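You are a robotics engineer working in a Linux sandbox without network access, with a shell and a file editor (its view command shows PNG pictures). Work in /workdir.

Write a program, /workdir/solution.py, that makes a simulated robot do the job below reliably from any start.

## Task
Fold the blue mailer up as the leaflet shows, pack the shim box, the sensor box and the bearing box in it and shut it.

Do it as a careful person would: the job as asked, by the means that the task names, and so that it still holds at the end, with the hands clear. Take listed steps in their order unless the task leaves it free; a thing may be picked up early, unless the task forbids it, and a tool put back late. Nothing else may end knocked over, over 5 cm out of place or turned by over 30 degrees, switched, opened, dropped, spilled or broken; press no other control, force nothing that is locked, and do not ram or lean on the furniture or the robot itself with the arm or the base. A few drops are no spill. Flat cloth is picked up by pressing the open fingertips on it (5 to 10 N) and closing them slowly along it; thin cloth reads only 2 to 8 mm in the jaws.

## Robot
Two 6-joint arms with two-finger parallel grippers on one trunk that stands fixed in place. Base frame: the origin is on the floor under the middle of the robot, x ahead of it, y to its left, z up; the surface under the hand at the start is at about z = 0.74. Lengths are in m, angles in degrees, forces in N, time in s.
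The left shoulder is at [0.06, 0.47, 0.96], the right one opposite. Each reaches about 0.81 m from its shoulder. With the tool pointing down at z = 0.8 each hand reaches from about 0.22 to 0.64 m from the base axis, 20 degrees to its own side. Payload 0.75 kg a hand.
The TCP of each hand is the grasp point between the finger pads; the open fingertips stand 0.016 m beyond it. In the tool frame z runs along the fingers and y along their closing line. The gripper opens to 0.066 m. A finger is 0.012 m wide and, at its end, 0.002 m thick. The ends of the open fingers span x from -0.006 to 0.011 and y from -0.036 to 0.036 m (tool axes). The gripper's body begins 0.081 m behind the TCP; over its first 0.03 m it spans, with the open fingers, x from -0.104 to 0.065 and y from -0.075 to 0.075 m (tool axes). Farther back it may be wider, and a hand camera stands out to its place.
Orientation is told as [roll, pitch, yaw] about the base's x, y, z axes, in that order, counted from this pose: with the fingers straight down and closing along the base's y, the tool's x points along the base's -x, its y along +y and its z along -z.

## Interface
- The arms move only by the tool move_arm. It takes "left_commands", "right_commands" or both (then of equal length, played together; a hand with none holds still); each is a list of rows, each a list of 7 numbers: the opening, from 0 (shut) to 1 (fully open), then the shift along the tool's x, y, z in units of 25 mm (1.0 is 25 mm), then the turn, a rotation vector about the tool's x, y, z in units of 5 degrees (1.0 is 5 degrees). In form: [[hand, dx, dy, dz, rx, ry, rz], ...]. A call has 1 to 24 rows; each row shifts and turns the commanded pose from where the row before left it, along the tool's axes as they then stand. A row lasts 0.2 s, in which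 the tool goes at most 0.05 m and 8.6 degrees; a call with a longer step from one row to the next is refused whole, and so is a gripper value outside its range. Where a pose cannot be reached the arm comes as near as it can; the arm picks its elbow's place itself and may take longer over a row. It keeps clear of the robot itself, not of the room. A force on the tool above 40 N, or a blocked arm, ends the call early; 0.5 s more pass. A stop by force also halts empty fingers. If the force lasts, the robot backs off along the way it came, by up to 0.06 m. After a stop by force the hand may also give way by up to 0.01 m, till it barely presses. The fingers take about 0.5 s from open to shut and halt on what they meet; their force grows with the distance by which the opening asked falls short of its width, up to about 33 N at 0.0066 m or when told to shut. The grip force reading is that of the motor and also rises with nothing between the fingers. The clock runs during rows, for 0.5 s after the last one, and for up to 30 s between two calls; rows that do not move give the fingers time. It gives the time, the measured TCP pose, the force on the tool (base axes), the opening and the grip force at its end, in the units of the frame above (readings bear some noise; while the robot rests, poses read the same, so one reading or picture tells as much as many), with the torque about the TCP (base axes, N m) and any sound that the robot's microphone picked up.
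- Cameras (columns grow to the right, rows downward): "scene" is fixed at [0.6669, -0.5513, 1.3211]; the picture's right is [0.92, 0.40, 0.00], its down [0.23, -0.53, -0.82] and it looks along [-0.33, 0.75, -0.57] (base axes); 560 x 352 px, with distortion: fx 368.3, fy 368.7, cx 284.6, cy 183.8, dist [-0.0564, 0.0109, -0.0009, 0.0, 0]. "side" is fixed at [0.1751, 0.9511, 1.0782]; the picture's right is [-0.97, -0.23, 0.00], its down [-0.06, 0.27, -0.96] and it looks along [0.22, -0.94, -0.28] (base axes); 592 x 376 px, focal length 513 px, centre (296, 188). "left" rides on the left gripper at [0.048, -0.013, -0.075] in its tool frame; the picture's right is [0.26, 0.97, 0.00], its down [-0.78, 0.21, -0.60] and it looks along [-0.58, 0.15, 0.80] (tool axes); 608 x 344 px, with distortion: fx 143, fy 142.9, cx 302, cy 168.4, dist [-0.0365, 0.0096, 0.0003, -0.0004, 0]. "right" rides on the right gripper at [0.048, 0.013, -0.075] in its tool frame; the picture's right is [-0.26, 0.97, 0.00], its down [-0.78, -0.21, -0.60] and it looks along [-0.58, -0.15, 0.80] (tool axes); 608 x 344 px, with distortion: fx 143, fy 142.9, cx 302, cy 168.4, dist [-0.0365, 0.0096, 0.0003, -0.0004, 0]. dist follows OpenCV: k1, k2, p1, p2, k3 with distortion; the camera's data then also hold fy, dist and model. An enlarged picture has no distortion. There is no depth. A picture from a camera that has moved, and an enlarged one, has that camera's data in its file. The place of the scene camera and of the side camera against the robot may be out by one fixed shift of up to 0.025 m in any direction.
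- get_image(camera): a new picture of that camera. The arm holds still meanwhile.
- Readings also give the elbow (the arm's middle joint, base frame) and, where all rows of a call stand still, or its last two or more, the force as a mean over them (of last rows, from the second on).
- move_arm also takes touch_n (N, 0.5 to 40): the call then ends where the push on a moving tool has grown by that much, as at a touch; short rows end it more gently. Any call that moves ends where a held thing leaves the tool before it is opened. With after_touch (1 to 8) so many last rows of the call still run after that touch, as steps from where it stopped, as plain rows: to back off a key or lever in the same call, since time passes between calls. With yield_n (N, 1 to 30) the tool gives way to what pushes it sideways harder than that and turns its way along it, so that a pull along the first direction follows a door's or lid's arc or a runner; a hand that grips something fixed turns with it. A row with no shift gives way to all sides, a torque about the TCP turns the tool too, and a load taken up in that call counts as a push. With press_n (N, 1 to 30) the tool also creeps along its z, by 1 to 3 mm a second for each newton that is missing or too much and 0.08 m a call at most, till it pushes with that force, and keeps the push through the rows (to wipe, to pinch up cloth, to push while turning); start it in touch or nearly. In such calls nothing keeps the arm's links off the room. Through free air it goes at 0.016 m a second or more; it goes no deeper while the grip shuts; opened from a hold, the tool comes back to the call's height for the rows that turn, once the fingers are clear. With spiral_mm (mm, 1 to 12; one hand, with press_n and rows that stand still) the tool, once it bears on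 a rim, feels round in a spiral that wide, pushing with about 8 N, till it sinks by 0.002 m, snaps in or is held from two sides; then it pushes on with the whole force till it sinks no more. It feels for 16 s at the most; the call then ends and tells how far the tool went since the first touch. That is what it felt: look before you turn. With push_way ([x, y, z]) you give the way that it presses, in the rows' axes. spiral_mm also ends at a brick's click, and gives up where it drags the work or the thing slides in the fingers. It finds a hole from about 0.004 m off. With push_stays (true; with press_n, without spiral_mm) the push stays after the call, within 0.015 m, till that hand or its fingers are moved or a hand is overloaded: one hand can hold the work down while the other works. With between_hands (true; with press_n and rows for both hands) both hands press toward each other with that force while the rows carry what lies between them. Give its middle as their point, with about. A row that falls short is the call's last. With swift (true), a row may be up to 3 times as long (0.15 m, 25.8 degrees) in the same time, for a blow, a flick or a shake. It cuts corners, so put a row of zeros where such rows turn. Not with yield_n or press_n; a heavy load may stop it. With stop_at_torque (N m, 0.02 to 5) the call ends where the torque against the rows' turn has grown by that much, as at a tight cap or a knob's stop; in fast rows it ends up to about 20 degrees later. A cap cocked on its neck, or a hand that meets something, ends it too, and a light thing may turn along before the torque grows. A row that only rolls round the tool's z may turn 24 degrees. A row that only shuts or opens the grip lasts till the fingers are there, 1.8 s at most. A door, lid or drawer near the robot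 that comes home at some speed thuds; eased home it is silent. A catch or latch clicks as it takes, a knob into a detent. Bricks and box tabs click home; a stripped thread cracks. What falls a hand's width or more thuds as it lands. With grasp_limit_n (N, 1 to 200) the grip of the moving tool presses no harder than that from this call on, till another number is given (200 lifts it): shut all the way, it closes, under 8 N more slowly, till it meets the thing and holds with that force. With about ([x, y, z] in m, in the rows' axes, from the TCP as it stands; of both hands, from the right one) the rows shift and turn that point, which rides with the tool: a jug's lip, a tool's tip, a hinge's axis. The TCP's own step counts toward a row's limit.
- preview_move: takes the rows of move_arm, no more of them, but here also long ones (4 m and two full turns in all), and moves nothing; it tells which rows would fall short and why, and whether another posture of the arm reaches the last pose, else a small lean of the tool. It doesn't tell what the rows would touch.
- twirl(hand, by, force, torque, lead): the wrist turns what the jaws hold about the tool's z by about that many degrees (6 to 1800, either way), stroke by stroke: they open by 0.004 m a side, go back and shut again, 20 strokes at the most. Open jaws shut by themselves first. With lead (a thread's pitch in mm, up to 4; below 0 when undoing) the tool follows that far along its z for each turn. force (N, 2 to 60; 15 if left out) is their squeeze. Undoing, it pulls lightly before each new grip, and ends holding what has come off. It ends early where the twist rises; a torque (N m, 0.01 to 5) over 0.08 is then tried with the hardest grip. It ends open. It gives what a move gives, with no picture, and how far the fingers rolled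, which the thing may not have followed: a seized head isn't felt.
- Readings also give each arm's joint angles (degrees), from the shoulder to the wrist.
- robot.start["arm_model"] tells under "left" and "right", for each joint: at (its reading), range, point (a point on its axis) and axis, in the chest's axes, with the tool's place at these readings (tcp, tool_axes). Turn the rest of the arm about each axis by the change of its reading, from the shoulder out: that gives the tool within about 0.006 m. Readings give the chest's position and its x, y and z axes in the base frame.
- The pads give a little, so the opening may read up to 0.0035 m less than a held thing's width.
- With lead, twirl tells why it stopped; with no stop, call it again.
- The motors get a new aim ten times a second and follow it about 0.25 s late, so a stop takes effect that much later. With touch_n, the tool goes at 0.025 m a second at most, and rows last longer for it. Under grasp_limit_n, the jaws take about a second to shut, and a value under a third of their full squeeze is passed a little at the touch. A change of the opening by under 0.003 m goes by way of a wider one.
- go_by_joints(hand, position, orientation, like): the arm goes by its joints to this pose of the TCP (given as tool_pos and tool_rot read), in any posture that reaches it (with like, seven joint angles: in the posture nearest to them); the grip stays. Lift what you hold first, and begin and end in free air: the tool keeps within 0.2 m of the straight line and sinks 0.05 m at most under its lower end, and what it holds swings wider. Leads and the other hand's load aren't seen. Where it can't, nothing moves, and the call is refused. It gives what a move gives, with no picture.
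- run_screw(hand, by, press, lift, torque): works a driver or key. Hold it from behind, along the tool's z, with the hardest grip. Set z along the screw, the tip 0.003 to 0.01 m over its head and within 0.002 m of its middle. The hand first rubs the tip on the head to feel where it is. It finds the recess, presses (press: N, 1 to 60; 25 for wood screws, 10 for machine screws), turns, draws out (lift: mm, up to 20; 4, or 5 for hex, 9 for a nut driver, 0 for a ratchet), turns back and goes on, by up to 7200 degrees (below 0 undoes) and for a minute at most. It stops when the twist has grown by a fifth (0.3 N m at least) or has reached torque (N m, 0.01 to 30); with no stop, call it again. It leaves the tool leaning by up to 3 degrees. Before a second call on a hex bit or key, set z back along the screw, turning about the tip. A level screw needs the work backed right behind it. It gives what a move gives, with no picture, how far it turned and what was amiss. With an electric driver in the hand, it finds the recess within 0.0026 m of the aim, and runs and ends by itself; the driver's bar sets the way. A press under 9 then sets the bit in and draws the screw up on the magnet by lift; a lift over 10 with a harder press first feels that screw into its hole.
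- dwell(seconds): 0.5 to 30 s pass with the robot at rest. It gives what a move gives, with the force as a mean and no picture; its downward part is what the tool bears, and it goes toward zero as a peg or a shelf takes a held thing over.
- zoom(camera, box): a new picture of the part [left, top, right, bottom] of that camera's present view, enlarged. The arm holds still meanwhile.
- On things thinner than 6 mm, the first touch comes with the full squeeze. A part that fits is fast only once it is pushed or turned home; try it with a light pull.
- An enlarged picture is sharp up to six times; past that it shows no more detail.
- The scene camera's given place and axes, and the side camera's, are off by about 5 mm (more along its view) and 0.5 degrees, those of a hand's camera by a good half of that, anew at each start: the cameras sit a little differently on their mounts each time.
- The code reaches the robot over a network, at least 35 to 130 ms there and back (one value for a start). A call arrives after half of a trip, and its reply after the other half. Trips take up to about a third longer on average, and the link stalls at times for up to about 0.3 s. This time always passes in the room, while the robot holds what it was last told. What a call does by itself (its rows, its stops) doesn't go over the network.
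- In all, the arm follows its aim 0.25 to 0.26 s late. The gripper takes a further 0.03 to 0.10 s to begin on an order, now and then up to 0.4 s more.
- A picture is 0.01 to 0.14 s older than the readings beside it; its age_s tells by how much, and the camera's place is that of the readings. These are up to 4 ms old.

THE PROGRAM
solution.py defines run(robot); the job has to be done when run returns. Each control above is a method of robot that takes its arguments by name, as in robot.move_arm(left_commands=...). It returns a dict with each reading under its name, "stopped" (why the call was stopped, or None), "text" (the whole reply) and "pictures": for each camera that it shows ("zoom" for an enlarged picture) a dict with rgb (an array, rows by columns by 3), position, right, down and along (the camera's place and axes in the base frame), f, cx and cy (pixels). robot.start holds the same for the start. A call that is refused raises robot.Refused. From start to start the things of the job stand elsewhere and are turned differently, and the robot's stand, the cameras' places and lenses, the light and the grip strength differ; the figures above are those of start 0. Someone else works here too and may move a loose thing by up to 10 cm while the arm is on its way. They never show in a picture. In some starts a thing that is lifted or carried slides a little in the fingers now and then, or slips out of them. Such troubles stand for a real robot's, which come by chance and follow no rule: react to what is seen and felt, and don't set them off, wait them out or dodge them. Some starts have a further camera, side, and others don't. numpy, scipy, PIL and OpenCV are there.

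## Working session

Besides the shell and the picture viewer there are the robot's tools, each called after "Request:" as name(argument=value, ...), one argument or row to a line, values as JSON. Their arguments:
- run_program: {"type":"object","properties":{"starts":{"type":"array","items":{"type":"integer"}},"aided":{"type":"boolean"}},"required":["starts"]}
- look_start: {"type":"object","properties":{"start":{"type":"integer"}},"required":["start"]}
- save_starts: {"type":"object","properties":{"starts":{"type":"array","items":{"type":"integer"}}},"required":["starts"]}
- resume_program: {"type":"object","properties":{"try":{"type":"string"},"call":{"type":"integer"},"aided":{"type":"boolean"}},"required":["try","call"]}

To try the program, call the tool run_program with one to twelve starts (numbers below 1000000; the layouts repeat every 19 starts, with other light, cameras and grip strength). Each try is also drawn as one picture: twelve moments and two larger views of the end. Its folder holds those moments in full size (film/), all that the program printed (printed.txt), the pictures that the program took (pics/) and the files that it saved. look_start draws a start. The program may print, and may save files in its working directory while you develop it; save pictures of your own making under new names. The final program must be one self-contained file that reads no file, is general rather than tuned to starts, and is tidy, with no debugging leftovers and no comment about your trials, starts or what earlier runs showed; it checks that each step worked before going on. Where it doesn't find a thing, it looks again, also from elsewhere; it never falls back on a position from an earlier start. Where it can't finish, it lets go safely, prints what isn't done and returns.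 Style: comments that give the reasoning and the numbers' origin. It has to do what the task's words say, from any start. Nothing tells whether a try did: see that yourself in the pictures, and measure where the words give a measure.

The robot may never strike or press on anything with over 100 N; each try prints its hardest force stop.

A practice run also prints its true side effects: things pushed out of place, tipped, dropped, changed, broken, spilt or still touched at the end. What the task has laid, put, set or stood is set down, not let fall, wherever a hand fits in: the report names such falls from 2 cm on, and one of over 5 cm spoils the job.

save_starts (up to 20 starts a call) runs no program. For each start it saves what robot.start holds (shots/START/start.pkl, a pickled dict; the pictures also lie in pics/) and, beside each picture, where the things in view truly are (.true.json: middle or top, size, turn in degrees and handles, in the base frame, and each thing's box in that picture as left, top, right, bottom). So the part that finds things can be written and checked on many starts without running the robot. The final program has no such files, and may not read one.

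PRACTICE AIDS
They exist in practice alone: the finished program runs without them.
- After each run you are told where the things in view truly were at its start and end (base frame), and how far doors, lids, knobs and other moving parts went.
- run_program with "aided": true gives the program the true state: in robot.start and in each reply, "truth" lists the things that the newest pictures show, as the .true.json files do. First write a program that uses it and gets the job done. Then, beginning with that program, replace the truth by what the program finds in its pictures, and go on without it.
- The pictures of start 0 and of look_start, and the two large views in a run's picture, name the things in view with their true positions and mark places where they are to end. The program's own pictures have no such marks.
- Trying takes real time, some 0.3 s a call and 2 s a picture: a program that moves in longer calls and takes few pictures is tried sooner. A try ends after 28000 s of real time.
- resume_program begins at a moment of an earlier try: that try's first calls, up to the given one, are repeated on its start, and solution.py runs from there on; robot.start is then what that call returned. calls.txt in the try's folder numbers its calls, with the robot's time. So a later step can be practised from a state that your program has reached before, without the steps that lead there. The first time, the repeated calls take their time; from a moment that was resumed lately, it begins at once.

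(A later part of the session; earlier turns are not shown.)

```bash
cd /workdir
cat dev/dry.py; cat dev/plan.py; cat dev/p6.py | head -60; cat dev/model.py; ls dev; cat dev/x18.py
```

```text
# dry run of solution.py with ideal arms: catches reach errors, python errors and clashes with table/plate/other arm
import sys,os,pickle,glob; sys.path.insert(0,'/workdir/dev')
import plan; from plan import *
os.makedirs('/tmp/dry',exist_ok=True); os.chdir('/tmp/dry')
G={'__name__':'x'}; exec(compile(open('/workdir/solution.py').read(),'solution.py','exec'),G)
if G['CK']:
    n=pickle.load(open(G['CK'],'rb'))['n']; L=pickle.load(open(os.path.dirname(G['CK'])+'/log.pkl','rb'))
    last=dict([e['r'] for e in L if e['n']<=n and 'clock' in e['r']][-1]); last['text']=''
else: last=start(int(sys.argv[1]) if len(sys.argv)>1 else 1)
P0=pickle.load(open(G['CK'],'rb'))['start0'] if G['CK'] else last['pictures']
class Fake:
    Refused=RuntimeError; start=last; rig=None; t=0; seen={}
    def reply(s):
        r=dict(last,stopped=None,text='',clock=s.t)
        for h,a in s.rig.arms.items():
            T=forward(h,a.q_aim); R=T[:3,:3]@DOWN.T
            r[h+'_tool_pos']=list(T[:3,3]/1000); r[h+'_tool_rot']=list(np.degrees([np.arctan2(R[2,1],R[2,2]),-np.arcsin(R[2,0]),np.arctan2(R[1,0],R[0,0])])); r[h+'_finger_gap']=a.aim_gap/1000
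        return r
    def move_arm(s,**k): s.t+=.5+.2*len(k.get('left_commands',k.get('right_commands'))); return s.reply()
    def dwell(s,seconds): s.t+=seconds; return s.reply()
    def go_by_joints(s,**k): return s.reply()
    def get_image(s,camera): return dict(pictures={camera:P0.get(camera,P0['scene'])})
    def zoom(s,camera,box): return dict(pictures={'zoom':P0['scene']})
fake=Fake(); b=G['begin']
def begin(*a):
    r,st=b(*a); fake.rig=r; return r,st
G['begin']=begin; row=G['Arm'].row; worst={}; cnt=[0]
def spy(a,T,gap,push):
    o=row(a,T,gap,push); cnt[0]+=1
    if cnt[0]%3==0:
        f=sys._getframe(); ls=[]; free=False
        while f:
            if f.f_code.co_name=='move' and f.f_code.co_filename=='solution.py': free=f.f_locals['free']
            if f.f_code.co_filename=='solution.py' and f.f_code.co_name not in('move','travel','hold','let_up','settle','run'): ls.append('%s:%d'%(f.f_code.co_name,f.f_lineno))
            f=f.f_back
        other=fake.rig[OTHER[a.h]]; W={k:RM[k] for k in('table','plate')}; W.update({'o_'+k:v for k,v in arm(other.h,other.aim,other.aim_gap).items()})
        found=[(d,x+'/'+y) for d,x,y in gaps(a.h,T,gap,W) if not(y=='table' and x[0] in 'tf' and x!='fore') and d<(4 if y=='table' else 12)]
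        m=G['TR']['m']
        if free and m is not None:
            ang={G['SHORT'][k]:v for k,v in m.angles.items()}; F=frames(ang)
            found+=[(d,x+'/'+y) for d,x,y in gaps(a.h,T,gap,{n:SL[n].at(m.T@F[n]) for n in SL}) if d<(-2 if x[:3]=='tip' else 4)]
        if slack(a.h,T)<5: found.append((slack(a.h,T),'slack'))
        for d,w in found: k=(ls[0],a.h,w); worst[k]=min(worst.get(k,99),d)
    return o
_le=G['lift_edge']; G['lift_edge']=lambda *a,**k:_le(*a,**k) or True
G['DRY']=True; G['cheat']=G['survey']=lambda *a,**k:None
G['Arm'].row=spy; G['run'](fake)
out=open('out.txt').read() if G['_out'] else ''
if 'Traceback' in out: print(out[out.index('Traceback'):][-700:])
by={}
for (l,h,w),v in worst.items(): by.setdefault(l+' '+h[0],[]).append((v,w))
print('dry: %.0f s'%fake.t,'; '.join(k+' '+','.join('%s %.0f'%(w,v) for v,w in sorted(x)[:3]) for k,x in by.items()))
# offline clearance planning with signed (SAT) distances
from model import *
import lib
from scipy.optimize import minimize
class Hull:
    def __init__(s,P,N=None,E=None):
        s.P=P
        if N is None:
            H=ConvexHull(P); N=uniq(H.equations[:,:3]); E=[]
            for i,nb in enumerate(H.neighbors):
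                for k,j in enumerate(nb):
                    if j>i and H.equations[i,:3]@H.equations[j,:3]<.999:
                        a,b=np.delete(H.simplices[i],k); E.append(unit(P[a]-P[b]))
            E=uniq(np.array(E))
        s.N,s.E=N,E; s.lo,s.hi=P.min(0),P.max(0)
    def at(s,T): return Hull(at(T,s.P),s.N@T[:3,:3].T,s.E@T[:3,:3].T)
def uniq(V):
    o=[]
    for v in V:
        if all(abs(v@w)<.995 for w in o): o.append(v)
    return np.array(o)
def sd(A,B,lim=25):
    d=np.maximum(A.lo-B.hi,B.lo-A.hi).max()
    if d>lim: return d
    C=np.cross(A.E[:,None],B.E[None]).reshape(-1,3); n=np.linalg.norm(C,axis=1); C=C[n>.05]/n[n>.05,None]
    N=np.vstack([A.N,B.N,C]); a=A.P@N.T; b=B.P@N.T
    return max(d,np.maximum(a.min(0)-b.max(0),b.min(0)-a.max(0)).max())
_H={}
def hand(h,gap):
    k=(h,round(gap))
    if k not in _H:
        P=hand_parts(h,gap); D={n:Hull(p) for n,p in P.items() if 'finger' not in n}
        for s in (1,-1):
            a,b,c=box((-1.4,8),(0,2.4),(16,)),box((-33,25),(4.5,25),(-46,)),box((-25,17),(6,32),(-78,)); m=a+(b-a)*.25
            f=lambda p:Hull((p+(0,gap/2,0))*(1,s,1))
            D['tip%+d'%s]=f(np.vstack([a,m])); D['f%+d'%s]=f(np.vstack([m,b,c]))
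        _H[k]=D
    return _H[k]
FORE_H=Hull(box((-28,28),(-28,28),(0,320)))
def arm(h,T,gap):
    D={k:v.at(T) for k,v in hand(h,gap).items()}
    e,w,_=links(h,inverse(h,T)); u=unit(w-e); a=unit(np.cross(u,Z))
    D['fore']=FORE_H.at(pose(np.array([a,np.cross(u,a),u]).T,e)); return D
SL={n:Hull(slab(n)) for n in PANELS}; RM={k:Hull(v) for k,v in ROOM.items()}
def world(blank,ang,other=None,extra={}):
    F=frames(ang); W={n:SL[n].at(blank@F[n]) for n in PANELS}; W.update(RM); W.update({k:Hull(v) for k,v in extra.items()})
    if other: W.update({'o_'+k:v for k,v in arm(*other).items()})
    return W
def gaps(h,T,gap,W,touch=()):
    """touch: (part, thing) pairs allowed to touch; distances of such fingers count threefold"""
    out=[]
    for a,A in arm(h,T,gap).items():
        for b,Bp in W.items():
            if (a,b) in touch: continue
            d=sd(A,Bp)
            if ('tip'+a[1:],b) in touch: d=3*d+4
            if d<25: out.append((d,a,b))
    return sorted(out)
def show(tag,h,T,gap,W,touch=(),lim=12):
    print(tag,'slack %.0f'%slack(h,T),'q',np.round(inverse(h,T)).astype(int),' '.join('%s/%s:%.0f'%(a,b,d) for d,a,b in gaps(h,T,gap,W,touch)[:6] if d<lim))
def tool(blank,h,toward,tilt,yaw,roll=0):
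    s=SIDE[h]; return blank[:3,:3]@tilted(s*toward,tilt,s*yaw)@rot(s*roll*Z)
def best(tag,h,blank,point,part,gap,Ws,touch,x0,want=14,stay=.01):
    Ws=Ws if isinstance(Ws,list) else [Ws]; x0=vec(*x0)
    T=lambda x:placed(tool(blank,h,*x),point,part)
    def cost(x):
        return sum(max(0,want-d)**2 for W in Ws for d,_,_ in gaps(h,T(x),gap,W,touch))+max(0,15-slack(h,T(x)))**2+stay*((x-x0)**2).sum()
    x=minimize(cost,x0,method='Nelder-Mead',options=dict(initial_simplex=np.vstack([x0,x0+10*np.eye(3)]),xatol=1,fatol=.5,maxfev=150)).x
    for W in Ws: show('%s %s'%(tag,np.round(x).astype(int)),h,T(x),gap,W,touch)
    return T(x)
from plan import *
blank=on_table(410,0,0)
base=dict(F=86,B=85,lid=-9,Lbe=-6,Rbe=-8,Lfe=-8,Rfe=-8)
TH=[(a,b) for a in('tip+1','tip-1') for b in ('floor','table')]
def opt(h,Tf,cases,x0,want=12):
    x0=vec(*x0)
    def G(x): return sorted((d,a+'/'+b,i) for i,(W,k,gap,touch) in enumerate(cases) for d,a,b in gaps(h,Tf(x,k),gap,W,touch))
    def cost(x): return sum(max(0,want-d)**2 for d,_,_ in G(x))+sum(max(0,15-slack(h,Tf(x,c[1])))**2 for c in cases)+.005*((x-x0)**2).sum()
    o=minimize(cost,x0,method='Nelder-Mead',options=dict(initial_simplex=np.vstack([x0,x0+10*np.eye(len(x0))]),xatol=1,fatol=.5,maxfev=120)); x=o.x; seen={}
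    for d,w,i in G(x): seen.setdefault(w,(d,i))
    print(np.round(x).astype(int),'cost %.0f slack %.0f'%(o.fun,min(slack(h,Tf(x,c[1])) for c in cases)),'q',np.round(inverse(h,Tf(x,cases[-1][1]))).astype(int),' '.join('%s:%.0f@%d'%(k,*v) for k,v in list(seen.items())[:5] if v[0]<14)); return x
if __name__=='__main__':
  print('holder')
  Ws=[world(blank,dict(base,F=f,B=b,Rfe=e,Rbe=e)) for f,b,e in ((92,92,95),(80,83,-8))]
  for p in ((0,-10),(10,-10),(-10,-10)):
    for x0 in ((-45,24,-178),(-70,22,-20),(-30,15,-90),(-80,25,-120)):
        print(p,end=' '); opt('right',lambda x,k:placed(tool(blank,'right',*x),at(blank,(*p,4.5))),[(W,0,0,TH) for W in Ws],x0,18)
  for wall,ear,end in (('B','Lbe',1),('F','Lfe',-1)):
    for roll in (90,-90):
      f=-1*end*int(np.sign(roll))  # inner finger
      cases=[]; r=42
      for al,gap in ((-8,66),(30,66),(60,66),(90,66),(120,66),(145,32),(168,14)):
        ang=dict(base,**{ear:al,wall:88}); W=world(blank,ang); Fr=blank@frames(ang)[ear]
        touch=[('tip%+d'%f,ear),('tip%+d'%-f,wall),('tip%+d'%-f,ear)]+([('f%+d'%f,ear)] if al<70 else [])+([('f%+d'%k,b) for k in(1,-1) for b in (ear,wall)]+[('tip%+d'%f,wall)] if al>140 else [])
        cases.append((W,(at(Fr,(end*(56.5+r),90+(36 if al>50 else 46),0 if al>50 else -8)),gap),gap,touch))
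      print(ear,roll,end=' '); opt('left',lambda x,k:placed(tool(blank,'left',x[0],x[1],x[0]+90,x[2]),k[0],tip(f,k[1])),cases,(-90,62,roll))
import sys,pickle,itertools,glob,json; sys.path.insert(0,'/workdir/dev'); from lib import *
from scipy.spatial import ConvexHull
np.set_printoptions(precision=1,suppress=True,linewidth=200)
def box(x,y,z): return np.array(list(itertools.product(x,y,z)),float)
def hand_parts(h,gap):
    P={}
    for s in (1,-1):
        f=np.vstack([box((-1.4,8),(0,2.4),(16,)),box((-33,25),(4.5,25),(-46,)),box((-25,17),(6,32),(-78,))])
        P['finger%+d'%s]=(f+(0,gap/2,0))*(1,s,1)
    P['rail']=box((-33,22),(-80,80),(-78,-110))
    P['camera']=box((22,66),-12.7*SIDE[h]+vec(-11,11),(-68,-98))
    P['motor']=box((-30,22),(-23,23),(-110,-215))
    P['bracket']=np.vstack([box((-104,),(-23,23),(-81,-112)),box((-30,),(-23,23),(-120,-150))])
    return P
def draw_hull(im,view,P,col,k=1):
    px=view.project(P)*k+(k-1)/2
    cv2.polylines(im,[np.int32(px[ConvexHull(px).vertices]*16)],True,col,1,cv2.LINE_AA,4)
def draw_line(im,view,a,b,col,k=1):
    P=np.linspace(a,b,30); P=P[at(inv(view.T),P)[:,2]>50]
    if len(P)>1: cv2.polylines(im,[np.int32((view.project(P)*k+(k-1)/2)*16)],False,col,1,cv2.LINE_AA,4)
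def bright(rgb,k=1,g=.6): return cv2.resize(((rgb[...,::-1]/255.)**g*255).astype(np.uint8),None,fx=k,fy=k,interpolation=cv2.INTER_CUBIC)
def start(n): return pickle.load(open('/workdir/shots/%d/start.pkl'%n,'rb'))
def true_things(n):
    T={}
    for f in glob.glob('/workdir/shots/%d/pics/*.true.json'%n):
        for t in json.load(open(f))['things']: T[t['name']]=t
    return T
def true_blank(n):
    m=true_things(n)['blue mailer']; return on_table(1000*m['centre'][0],1000*m['centre'][1],m['yaw']+90)

def _sym(p): return p+[(x,-y) for x,y in p[::-1]]
PANELS={'floor':(None,None,None,_sym([(-56.5,93.2),(56.5,93.2)])),
 'F':('floor',(-56.5,0),Y,_sym([(-129.5,90),(-56.5,90)])),
 'B':('floor',(56.5,0),-Y,_sym([(56.5,90),(129.5,90)])),
 'lid':('B',(129.5,0),-Y,_sym([(129.5,82.5),(239.3,82.5)])),
 'tuck':('lid',(239.3,0),-Y,_sym([(239.3,77.7),(283.5,77.7),(299,71.3),(305.5,55.7)]))}
for _n,_s in (('L',1),('R',-1)):
    _m=lambda p:[(x,_s*y) for x,y in p][::_s]
    _ear=[(60,90),(60,138),(64.5,142.5),(111.5,142.5),(125.5,117),(127,90)]
    PANELS[_n+'be']=('B',(0,90*_s),_s*X,_m(_ear)); PANELS[_n+'fe']=('F',(0,90*_s),_s*X,_m([(-x,y) for x,y in _ear[::-1]]))
    PANELS[_n+'wing']=('lid',(0,82.2*_s),_s*X,_m([(131.5,82.5),(137.6,104),(148.8,120),(178.5,146.2),(210.5,146.2),(232,82.5)]))
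    PANELS[_n+'out']=('floor',(0,93.2*_s),_s*X,_m([(-58,93.2),(-58,166.2),(58,166.2),(58,93.2)]))
    PANELS[_n+'top']=(_n+'out',(0,166.2*_s),_s*X,_m([(-53.7,166.2),(-53.7,173.1),(53.7,173.1),(53.7,166.2)]))
    PANELS[_n+'in']=(_n+'top',(0,173.1*_s),_s*X,_m([(-53.7,173.1),(-51,245),(51,245),(53.7,173.1)]))
def frames(ang):
    T={'floor':np.eye(4)}
    for n,(par,p,ax,_) in PANELS.items():
        if par: T[n]=T[par]@turn_about(vec(*p,1.5),ang.get(n,0)*ax)
    return T
def slab(n): p=np.array(PANELS[n][3],float); return np.vstack([np.c_[p,np.full(len(p),z)] for z in (0,3)])
def gjk(A,B):
    """distance between convex hulls (Frank-Wolfe / Gilbert); 0 if they meet"""
    from scipy.optimize import nnls
    M=np.vstack([np.c_[A.T,-B.T],np.r_[np.ones(len(A)),np.zeros(len(B))]*1e4,np.r_[np.zeros(len(A)),np.ones(len(B))]*1e4])
    return nnls(M,vec(0,0,0,1e4,1e4),maxiter=2000)[1]
def arm_parts(h,T,gap):
    P={k:at(T,v) for k,v in hand_parts(h,gap).items()}
    e,w,_=links(h,inverse(h,T)); u=unit(w-e); a=unit(np.cross(u,Z)); b=np.cross(u,a)
    P['forearm']=np.array([c+28*(i*a+j*b) for c in (e,w+20*u) for i in (1,-1) for j in (1,-1)])
    return P
ROOM={'table':box((0,900),(-700,700),(700,740)),'plate':box((-200,172),(-620,620),(783,835)),
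      'leaflet':np.vstack([box((640,800),(-250,320),(740,)),box((760,),(-250,320),(1020,))])}
def clear(h,T,gap,blank,ang,other=None,skip=(),lim=12):
    """list of (distance, hand part, thing) below lim"""
    H=arm_parts(h,T,gap); O=dict(ROOM); F=frames(ang)
    O.update({n:at(blank@F[n],slab(n)) for n in PANELS})
    if other is not None: O.update({'o_'+k:v for k,v in arm_parts(*other).items()})
    out=[]
    for a,A in H.items():
        for b,Bp in O.items():
            if b in skip or (a,b) in skip: continue
            if (np.maximum(A.min(0)-Bp.max(0),Bp.min(0)-A.max(0))>lim).any(): continue
            c=A.mean(0); d=gjk(A-c,Bp-c)
            if d<lim: out.append((round(d,1),a,b))
    return sorted(out)
def report(tag,h,T,gap,blank,ang,other=None,skip=(),lim=8):
    print(tag,'slack %.0f'%slack(h,T),'q',np.round(inverse(h,T)).astype(int),' '.join('%s/%s:%.0f'%(a.replace('finger','f'),b,d) for d,a,b in clear(h,T,gap,blank,ang,other,skip,lim)))
def sketch(items,blank,ang,dirs=((200,25),(90,0),(180,0),(180,89)),size=380,span=520,centre=(0,0,70)):
    """painter's-algorithm orthographic views; items = [(h,T,gap)]"""
    S=[(at(blank@frames(ang)[n],slab(n)),(230,160,90)) for n in PANELS]
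    for it in items:
        if isinstance(it,np.ndarray): S.append((it,(80,200,80))); continue
        h,T,gap=it; S+=[(v,(90,90,200) if h=='left' else (90,170,170)) for v in arm_parts(h,T,gap).values()]
    S.append((ROOM['plate'].clip((100,-300,0),(999,300,999)),(120,120,120)))
    ims=[]; c=at(blank,centre)
    for az,el in dirs:
        w=blank[:3,:3]@vec(cosd(az)*cosd(el),sind(az)*cosd(el),sind(el)); r=unit(np.cross(Z,w)); u=np.cross(w,r); k=size/span
        im=np.full((size,size,3),255,np.uint8); zb=np.full((size,size),-1e9); gx,gy=np.meshgrid(np.arange(size),np.arange(size))
        for P,col in S:
            if col==(120,120,120) and w[0]<-.3 and el<60: continue
            Q=np.c_[(P-c)@r*k+size/2,size/2-(P-c)@u*k,(P-c)@w*k]; hull=ConvexHull(Q)
            for s,eq in zip(hull.simplices,hull.equations):
                if eq[2]<1e-3: continue
                m=np.zeros((size,size),np.uint8); cv2.fillConvexPoly(m,np.int32(np.round(Q[s,:2])),1); m=m>0
                d=np.clip(-(eq[0]*gx+eq[1]*gy+eq[3])/eq[2],Q[s,2].min(),Q[s,2].max()); m&=d>zb; zb[m]=d[m]
                im[m]=np.clip(np.array(col)*(0.65+0.3*eq[2]-0.2*eq[1]+.15*eq[0]),0,255)
        if el==0: cv2.line(im,(0,int(size/2+centre[2]*k)),(size,int(size/2+centre[2]*k)),(0,0,0),1)
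        ims.append(im)
    return np.hstack(ims)
an3.py
an3b.py
blank0.py
dry.py
e1.py
e2.py
env1.py
fit1.py
fit2.py
fit3.py
fit4.py
fit5.py
fitf.py
fitf2.py
fitf3.py
fitf4.py
fitf5.py
fitk.py
harness.py
kin.py
lib.py
mkck.py
model.py
p1.py
p2.py
p3.py
p4.py
p5.py
p6.py
p7.py
p8.py
p9.py
plan.py
plot.py
rig0.py
show.py
tr.py
v
vis0.py
x1.py
x10.py
x11.py
x12.py
x13.py
x14.py
x15.py
x16.py
x17.py
x18.py
x19.py
x2.py
x20.py
x21.py
x22.py
x23.py
x3.py
x4.py
x5.py
x6.py
x7.py
x8.py
x9.py
def experiment(rig,m):
    m=revive(m); h='left'; W='front wall'; TR['only']='F B'; TR['hands']=''
    hold_floor(rig,m,'right',(24,-79),(-90,49,-88),20); cheat(rig,m)
    R=m.tool(h,-60,10,-90)
    def to(a,off,dz=0): return placed(R,at(m.frame(W,{W:a}),(-56.5-62,35,1.5+off))+dz*Z)
    rig.travel({h:(to(86,20,60),0)}); rig.move({h:[to(86,20)]})
    for a,t in ((82,0),(82,8),(75,0),(75,8),(60,0),(60,8),(40,0),(40,8)):
        rig.move({h:[to(a,6)]},60,free=False)
        if t: rig.wait(t)
        a0=now(rig,'F'); rig.move({h:[to(86,20)]},120); a1=now(rig,'F'); rig.wait(3); say('out %d for %d s: at %.1f then %.1f %.1f'%(a,t,a0,a1,now(rig,'F')),truth(rig,'B')); cheat(rig,m)
    f=m.angles[W]
    rig.move({h:[to(86,20,50),to(f-5,-20,50),to(f-5,-20)]})
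    for a,t in ((80,0),(90,0),(90,8),(105,0),(105,8)):
        rig.move({h:[to(a,-6)]},60,free=False)
        if t: rig.wait(t)
        a0=now(rig,'F'); rig.move({h:[to(f-5,-20)]},120); a1=now(rig,'F'); rig.wait(3); say('in %d for %d s: at %.1f then %.1f %.1f'%(a,t,a0,a1,now(rig,'F')),truth(rig,'B')); cheat(rig,m)
```

```bash
cd /workdir
cat runs/044_start1/out.txt | cut -c1-150; cat runs/045_start1/out.txt | cut -c1-150; grep -n "def experiment" -A14 runs/043_start1/solution.py | head -40; ls runs/043_start1 runs/044_start1
```

```text
lean F0.6 t133 l[99 82 44] e[-1 0 2] r[-39 -16 3] e[2 1 0] M(402,7,0 y5 t0) B=47 Lbe=12
lean F1.1 t134 l[89 82 52] e[-1 0 2] r[-39 -16 3] e[2 1 0] M(402,7,0 y5 t0) B=58 Lbe=12
lean F1.6 t135 l[78 82 58] e[-2 0 1] r[-39 -16 3] e[2 1 0] M(402,7,0 y5 t0) B=70 Lbe=12
lean F1.7 t136 l[64 82 61] e[-1 0 1] r[-39 -16 3] e[3 1 0] M(402,7,0 y5 t0) B=83 Lbe=12
lean F2.0 t138 l[50 82 62] e[-2 0 0] r[-39 -16 3] e[3 1 0] M(402,7,0 y5 t0) B=97 Lbe=12
F6.0 felt 108 t141 l[41 82 60] e[0 -1 0] r[-39 -16 3] e[3 1 0] M(401,8,1 y6 t0) B=106 Lbe=11 Lout=-1 Ltop=1
F8.2 felt 129 t144 l[22 81 51] e[8 -1 4] r[-39 -17 3] e[4 1 0] M(400,8,0 y6 t0) B=128 Lbe=1 Ltop=1 Rfe=1
F6.7 felt 134 t148 l[18 82 48] e[0 -1 0] r[-39 -17 3] e[4 1 0] M(400,8,0 y6 t0) B=133 lid=-4 Ltop=1 Rfe=1
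F8.4 felt 136 t152 l[17 81 45] e[-5 -1 -4] r[-39 -17 3] e[4 1 0] M(400,8,0 y6 t0) B=135 lid=-7 Lbe=-1 Ltop=1 Rfe=1
F12.5 felt 139 t155 l[15 81 43] e[-6 -1 -7] r[-39 -17 3] e[4 1 0] M(400,8,0 y6 t0) B=138 lid=-13 Lbe=-6 Ltop=1 Rfe=1
F16.4 felt 141 t158 l[14 81 42] e[-5 -1 -6] r[-39 -17 3] e[4 1 0] M(399,8,0 y6 t0) B=140 lid=-15 Lbe=-10 Ltop=1 Rfe=1
F19.6 felt 144 t161 l[12 81 40] e[-3 -1 -4] r[-39 -17 3] e[4 1 0] M(399,8,0 y6 t0) B=142 lid=-21 Lbe=-16 Ltop=1 Rfe=1
F20.0 felt 145 t164 l[11 81 39] e[-3 -1 -3] r[-39 -17 3] e[4 1 0] M(399,9,0 y6 t0) B=143 lid=-22 Lbe=-18 Ltop=1 Rfe=1
F20.0 felt 145 t166 l[11 81 39] e[-2 -1 -3] r[-39 -17 3] e[4 1 0] M(399,9,0 y6 t0) B=144 lid=-23 Lbe=-20 Ltop=1 Rfe=1
F20.0 felt 146 t169 l[11 81 38] e[-2 -1 -2] r[-39 -16 2] e[5 1 1] M(399,9,0 y7 t0) B=145 lid=-24 Lbe=-22 Ltop=1 Rfe=1
free t177 l[48 173 134] e[-3 1 3] r[-40 -18 28] e[1 1 -1] M(399,9,0 y7 t0) B=82 Lbe=-6 Ltop=1 Rfe=1 Rbe=-9
CHECKPOINT b90 call 113 t=177
lifted 1 t203 l[-92 119 27] e[0 0 1] r[-20 -149 142] e[-1 1 -2] M(400,7,0 y6 t0) Lfe=8 Lbe=-6 Ltop=1 Rbe=-9
in t216 l[-108 90 3] e[-1 -2 0] r[16 -42 4] e[0 0 0] M(401,8,0 y7 t0) F=4 B=81 lid=-10 Lfe=24 Ltop=1 Rfe=1 Rbe=-9
lean F1.6 t218 l[-107 89 8] e[-3 -4 4] r[15 -42 4] e[1 1 0] M(400,7,1 y8 t0) F=10 B=81 lid=-10 Lfe=22 Ltop=1 Rfe=1 Rbe=-9
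lean F2.8 t219 l[-106 88 19] e[-2 -4 5] r[15 -42 5] e[0 1 -1] M(400,7,2 y8 t2) F=17 B=81 lid=-10 Lfe=18 Ltop=1 Rfe=1 Rbe=-9
lean F3.7 t221 l[-99 89 30] e[-2 -3 7] r[15 -41 6] e[-2 2 -1] M(402,6,2 y8 t2) F=31 B=80 lid=-10 Lfe=14 Ltop=1 Rfe=1 Rbe=-9
lean F3.2 t222 l[-90 88 42] e[-6 -3 4] r[15 -41 6] e[-3 3 -2] M(404,5,3 y7 t2) F=47 B=80 Lfe=11 Lbe=-6 Ltop=1 Rfe=1 Rbe=-9
lean F2.7 t224 l[-82 88 48] e[-5 -3 4] r[15 -42 6] e[-4 4 -2] M(405,5,3 y7 t2) F=59 B=80 Lfe=11 Lbe=-6 Ltop=1 Rfe=1 Rbe=-9
lean F2.2 t225 l[-79 84 53] e[-4 -2 4] r[14 -41 6] e[-4 4 -1] M(408,5,2 y4 t2) F=67 B=79 Lfe=11 Lbe=-6 Ltop=1 Rfe=1 Rbe=-9
lean F1.7 t226 l[-76 83 56] e[-3 -2 2] r[14 -41 6] e[-4 4 -1] M(409,5,2 y4 t2) F=71 B=79 Lfe=10 Lbe=-6 Ltop=1 Rfe=1 Rbe=-9
up t234 l[-76 81 57] e[-5 -1 1] r[15 -41 5] e[-5 4 0] M(409,5,1 y3 t1) F=73 B=79 Lfe=10 Lbe=-6 Ltop=1 Rfe=1 Rbe=-9
free t242 l[-100 173 133] e[-2 0 0] r[16 -42 29] e[-1 0 0] M(412,-1,0 y3 t0) F=40 B=77 lid=-9 Lfe=10 Ltop=1 Rfe=1 Rbe=-9
CHECKPOINT f50 call 145 t=242
lean F0.4 t256 l[-99 83 45] e[1 0 2] r[29 -81 7] e[2 3 1] M(412,-2,1 y3 t0) F=48 B=70 Lfe=10 Ltop=1 Rfe=1 Rbe=-9 Rwing=-2
lean F0.9 t257 l[-90 82 53] e[2 1 2] r[29 -81 7] e[2 3 1] M(412,-2,1 y3 t0) F=58 B=70 Lfe=10 Ltop=1 Rfe=1 Rbe=-9 Rwing=-2
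lean F1.5 t258 l[-81 82 57] e[3 0 3] r[29 -81 7] e[2 3 1] M(413,-1,1 y3 t0) F=68 B=70 Lfe=10 Ltop=1 Rfe=1 Rbe=-9 Rwing=-2
lean F1.7 t259 l[-69 79 62] e[1 0 1] r[29 -82 7] e[2 3 1] M(415,0,1 y2 t0) F=80 B=70 Lfe=10 Lbe=-6 Ltop=1 Rfe=1 Rbe=-9 Rout=1
lean F2.0 t261 l[-54 77 62] e[2 2 1] r[29 -82 7] e[2 3 1] M(415,0,0 y1 t0) F=94 B=70 Lfe=10 Lbe=-6 Ltop=1 Rfe=1 Rbe=-9 Rout=1
F6.0 felt 111 t264 l[-44 78 59] e[-1 1 2] r[29 -81 7] e[2 3 1] M(416,0,1 y1 t0) F=106 B=70 Lfe=10 Lbe=-6 Lout=-1 Ltop=1 Rfe=1 Rbe=-9 Rout=1
F8.0 felt 125 t267 l[-35 80 49] e[0 -1 7] r[29 -81 7] e[1 3 1] M(417,1,0 y0 t0) F=119 B=70 Lfe=2 Lbe=-6 Ltop=1 Rbe=-9 Rout=1
F9.3 felt 138 t271 l[-28 81 39] e[3 -2 9] r[29 -82 7] e[1 3 1] M(417,1,0 y0 t0) F=133 B=70 Lbe=-6 Ltop=1 Rbe=-9
F9.8 felt 145 t274 l[-26 79 33] e[7 0 8] r[29 -82 7] e[1 3 1] M(418,1,0 y0 t0) F=140 B=70 Lfe=-10 Lbe=-6 Ltop=1 Rfe=-10 Rbe=-9
F11.3 felt 150 t278 l[-26 78 29] e[10 1 7] r[29 -81 7] e[1 3 1] M(419,1,0 y-1 t0) F=144 B=70 Lfe=-20 Lbe=-6 Ltop=1 Rfe=-20 Rbe=-9
F11.0 felt 150 t281 l[-25 78 29] e[9 1 7] r[29 -82 7] e[1 3 1] M(419,1,0 y-1 t0) F=145 B=70 Lfe=-22 Lbe=-6 Ltop=1 Rfe=-22 Rbe=-9
F10.5 felt 150 t284 l[-25 77 29] e[9 1 7] r[29 -82 7] e[1 3 1] M(419,1,0 y-1 t0) F=145 B=70 Lfe=-22 Lbe=-6 Ltop=1 Rfe=-22 Rbe=-9
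F9.8 felt 150 t287 l[-26 77 29] e[9 1 7] r[29 -82 7] e[1 4 1] M(419,1,0 y-1 t0) F=145 B=70 Lfe=-22 Lbe=-6 Ltop=1 Rfe=-22 Rbe=-9
F9.2 felt 150 t290 l[-26 77 29] e[9 1 7] r[28 -82 7] e[1 3 1] M(419,1,0 y-1 t0) F=145 B=70 Lfe=-22 Lbe=-6 Ltop=1 Rfe=-22 Rbe=-9
free t296 l[-48 168 135] e[-3 1 0] r[19 -85 30] e[1 0 2] M(424,3,0 y1 t0) F=86 B=70 Lfe=-9 Ltop=1 Rfe=-10 Rbe=-9
CHECKPOINT f90 call 180 t=296
964:def experiment(rig,m):
965-    m=revive(m); h='left'
966-    first_pass(rig,m,'back wall',(5,-10),(5,30,-85))
967-    checkpoint('b45',rig,m=m.__dict__)
968-    overbend(rig,m,'back wall',(-36,-15),(0,47,-90),149); cheat(rig,m); trace(rig,'free')
969-    checkpoint('b90',rig,m=m.__dict__)
970-    if m.angles['back wall']<75: return
971-    first_pass(rig,m,'front wall',(15,-40),(-45,24,-178))
972-    checkpoint('f50',rig,m=m.__dict__)
973-    overbend(rig,m,'front wall',(22,-86),(-86,48,-85),149); cheat(rig,m); trace(rig,'free')
974-    checkpoint('f90',rig,m=m.__dict__)
975-    snap(rig,at(m.T,(0,0,70)),'scene',260)
976-CK='/workdir/runs/022_start1/ck_shifted.pkl'
runs/043_start1:
calls.txt
ck_b45.pkl
ck_b90.pkl
film
film.png
log.pkl
out.txt
pics
printed.txt
solution.py

runs/044_start1:
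calls.txt
ck_b90.pkl
film
film.png
log.pkl
out.txt
pics
printed.txt
solution.py
```

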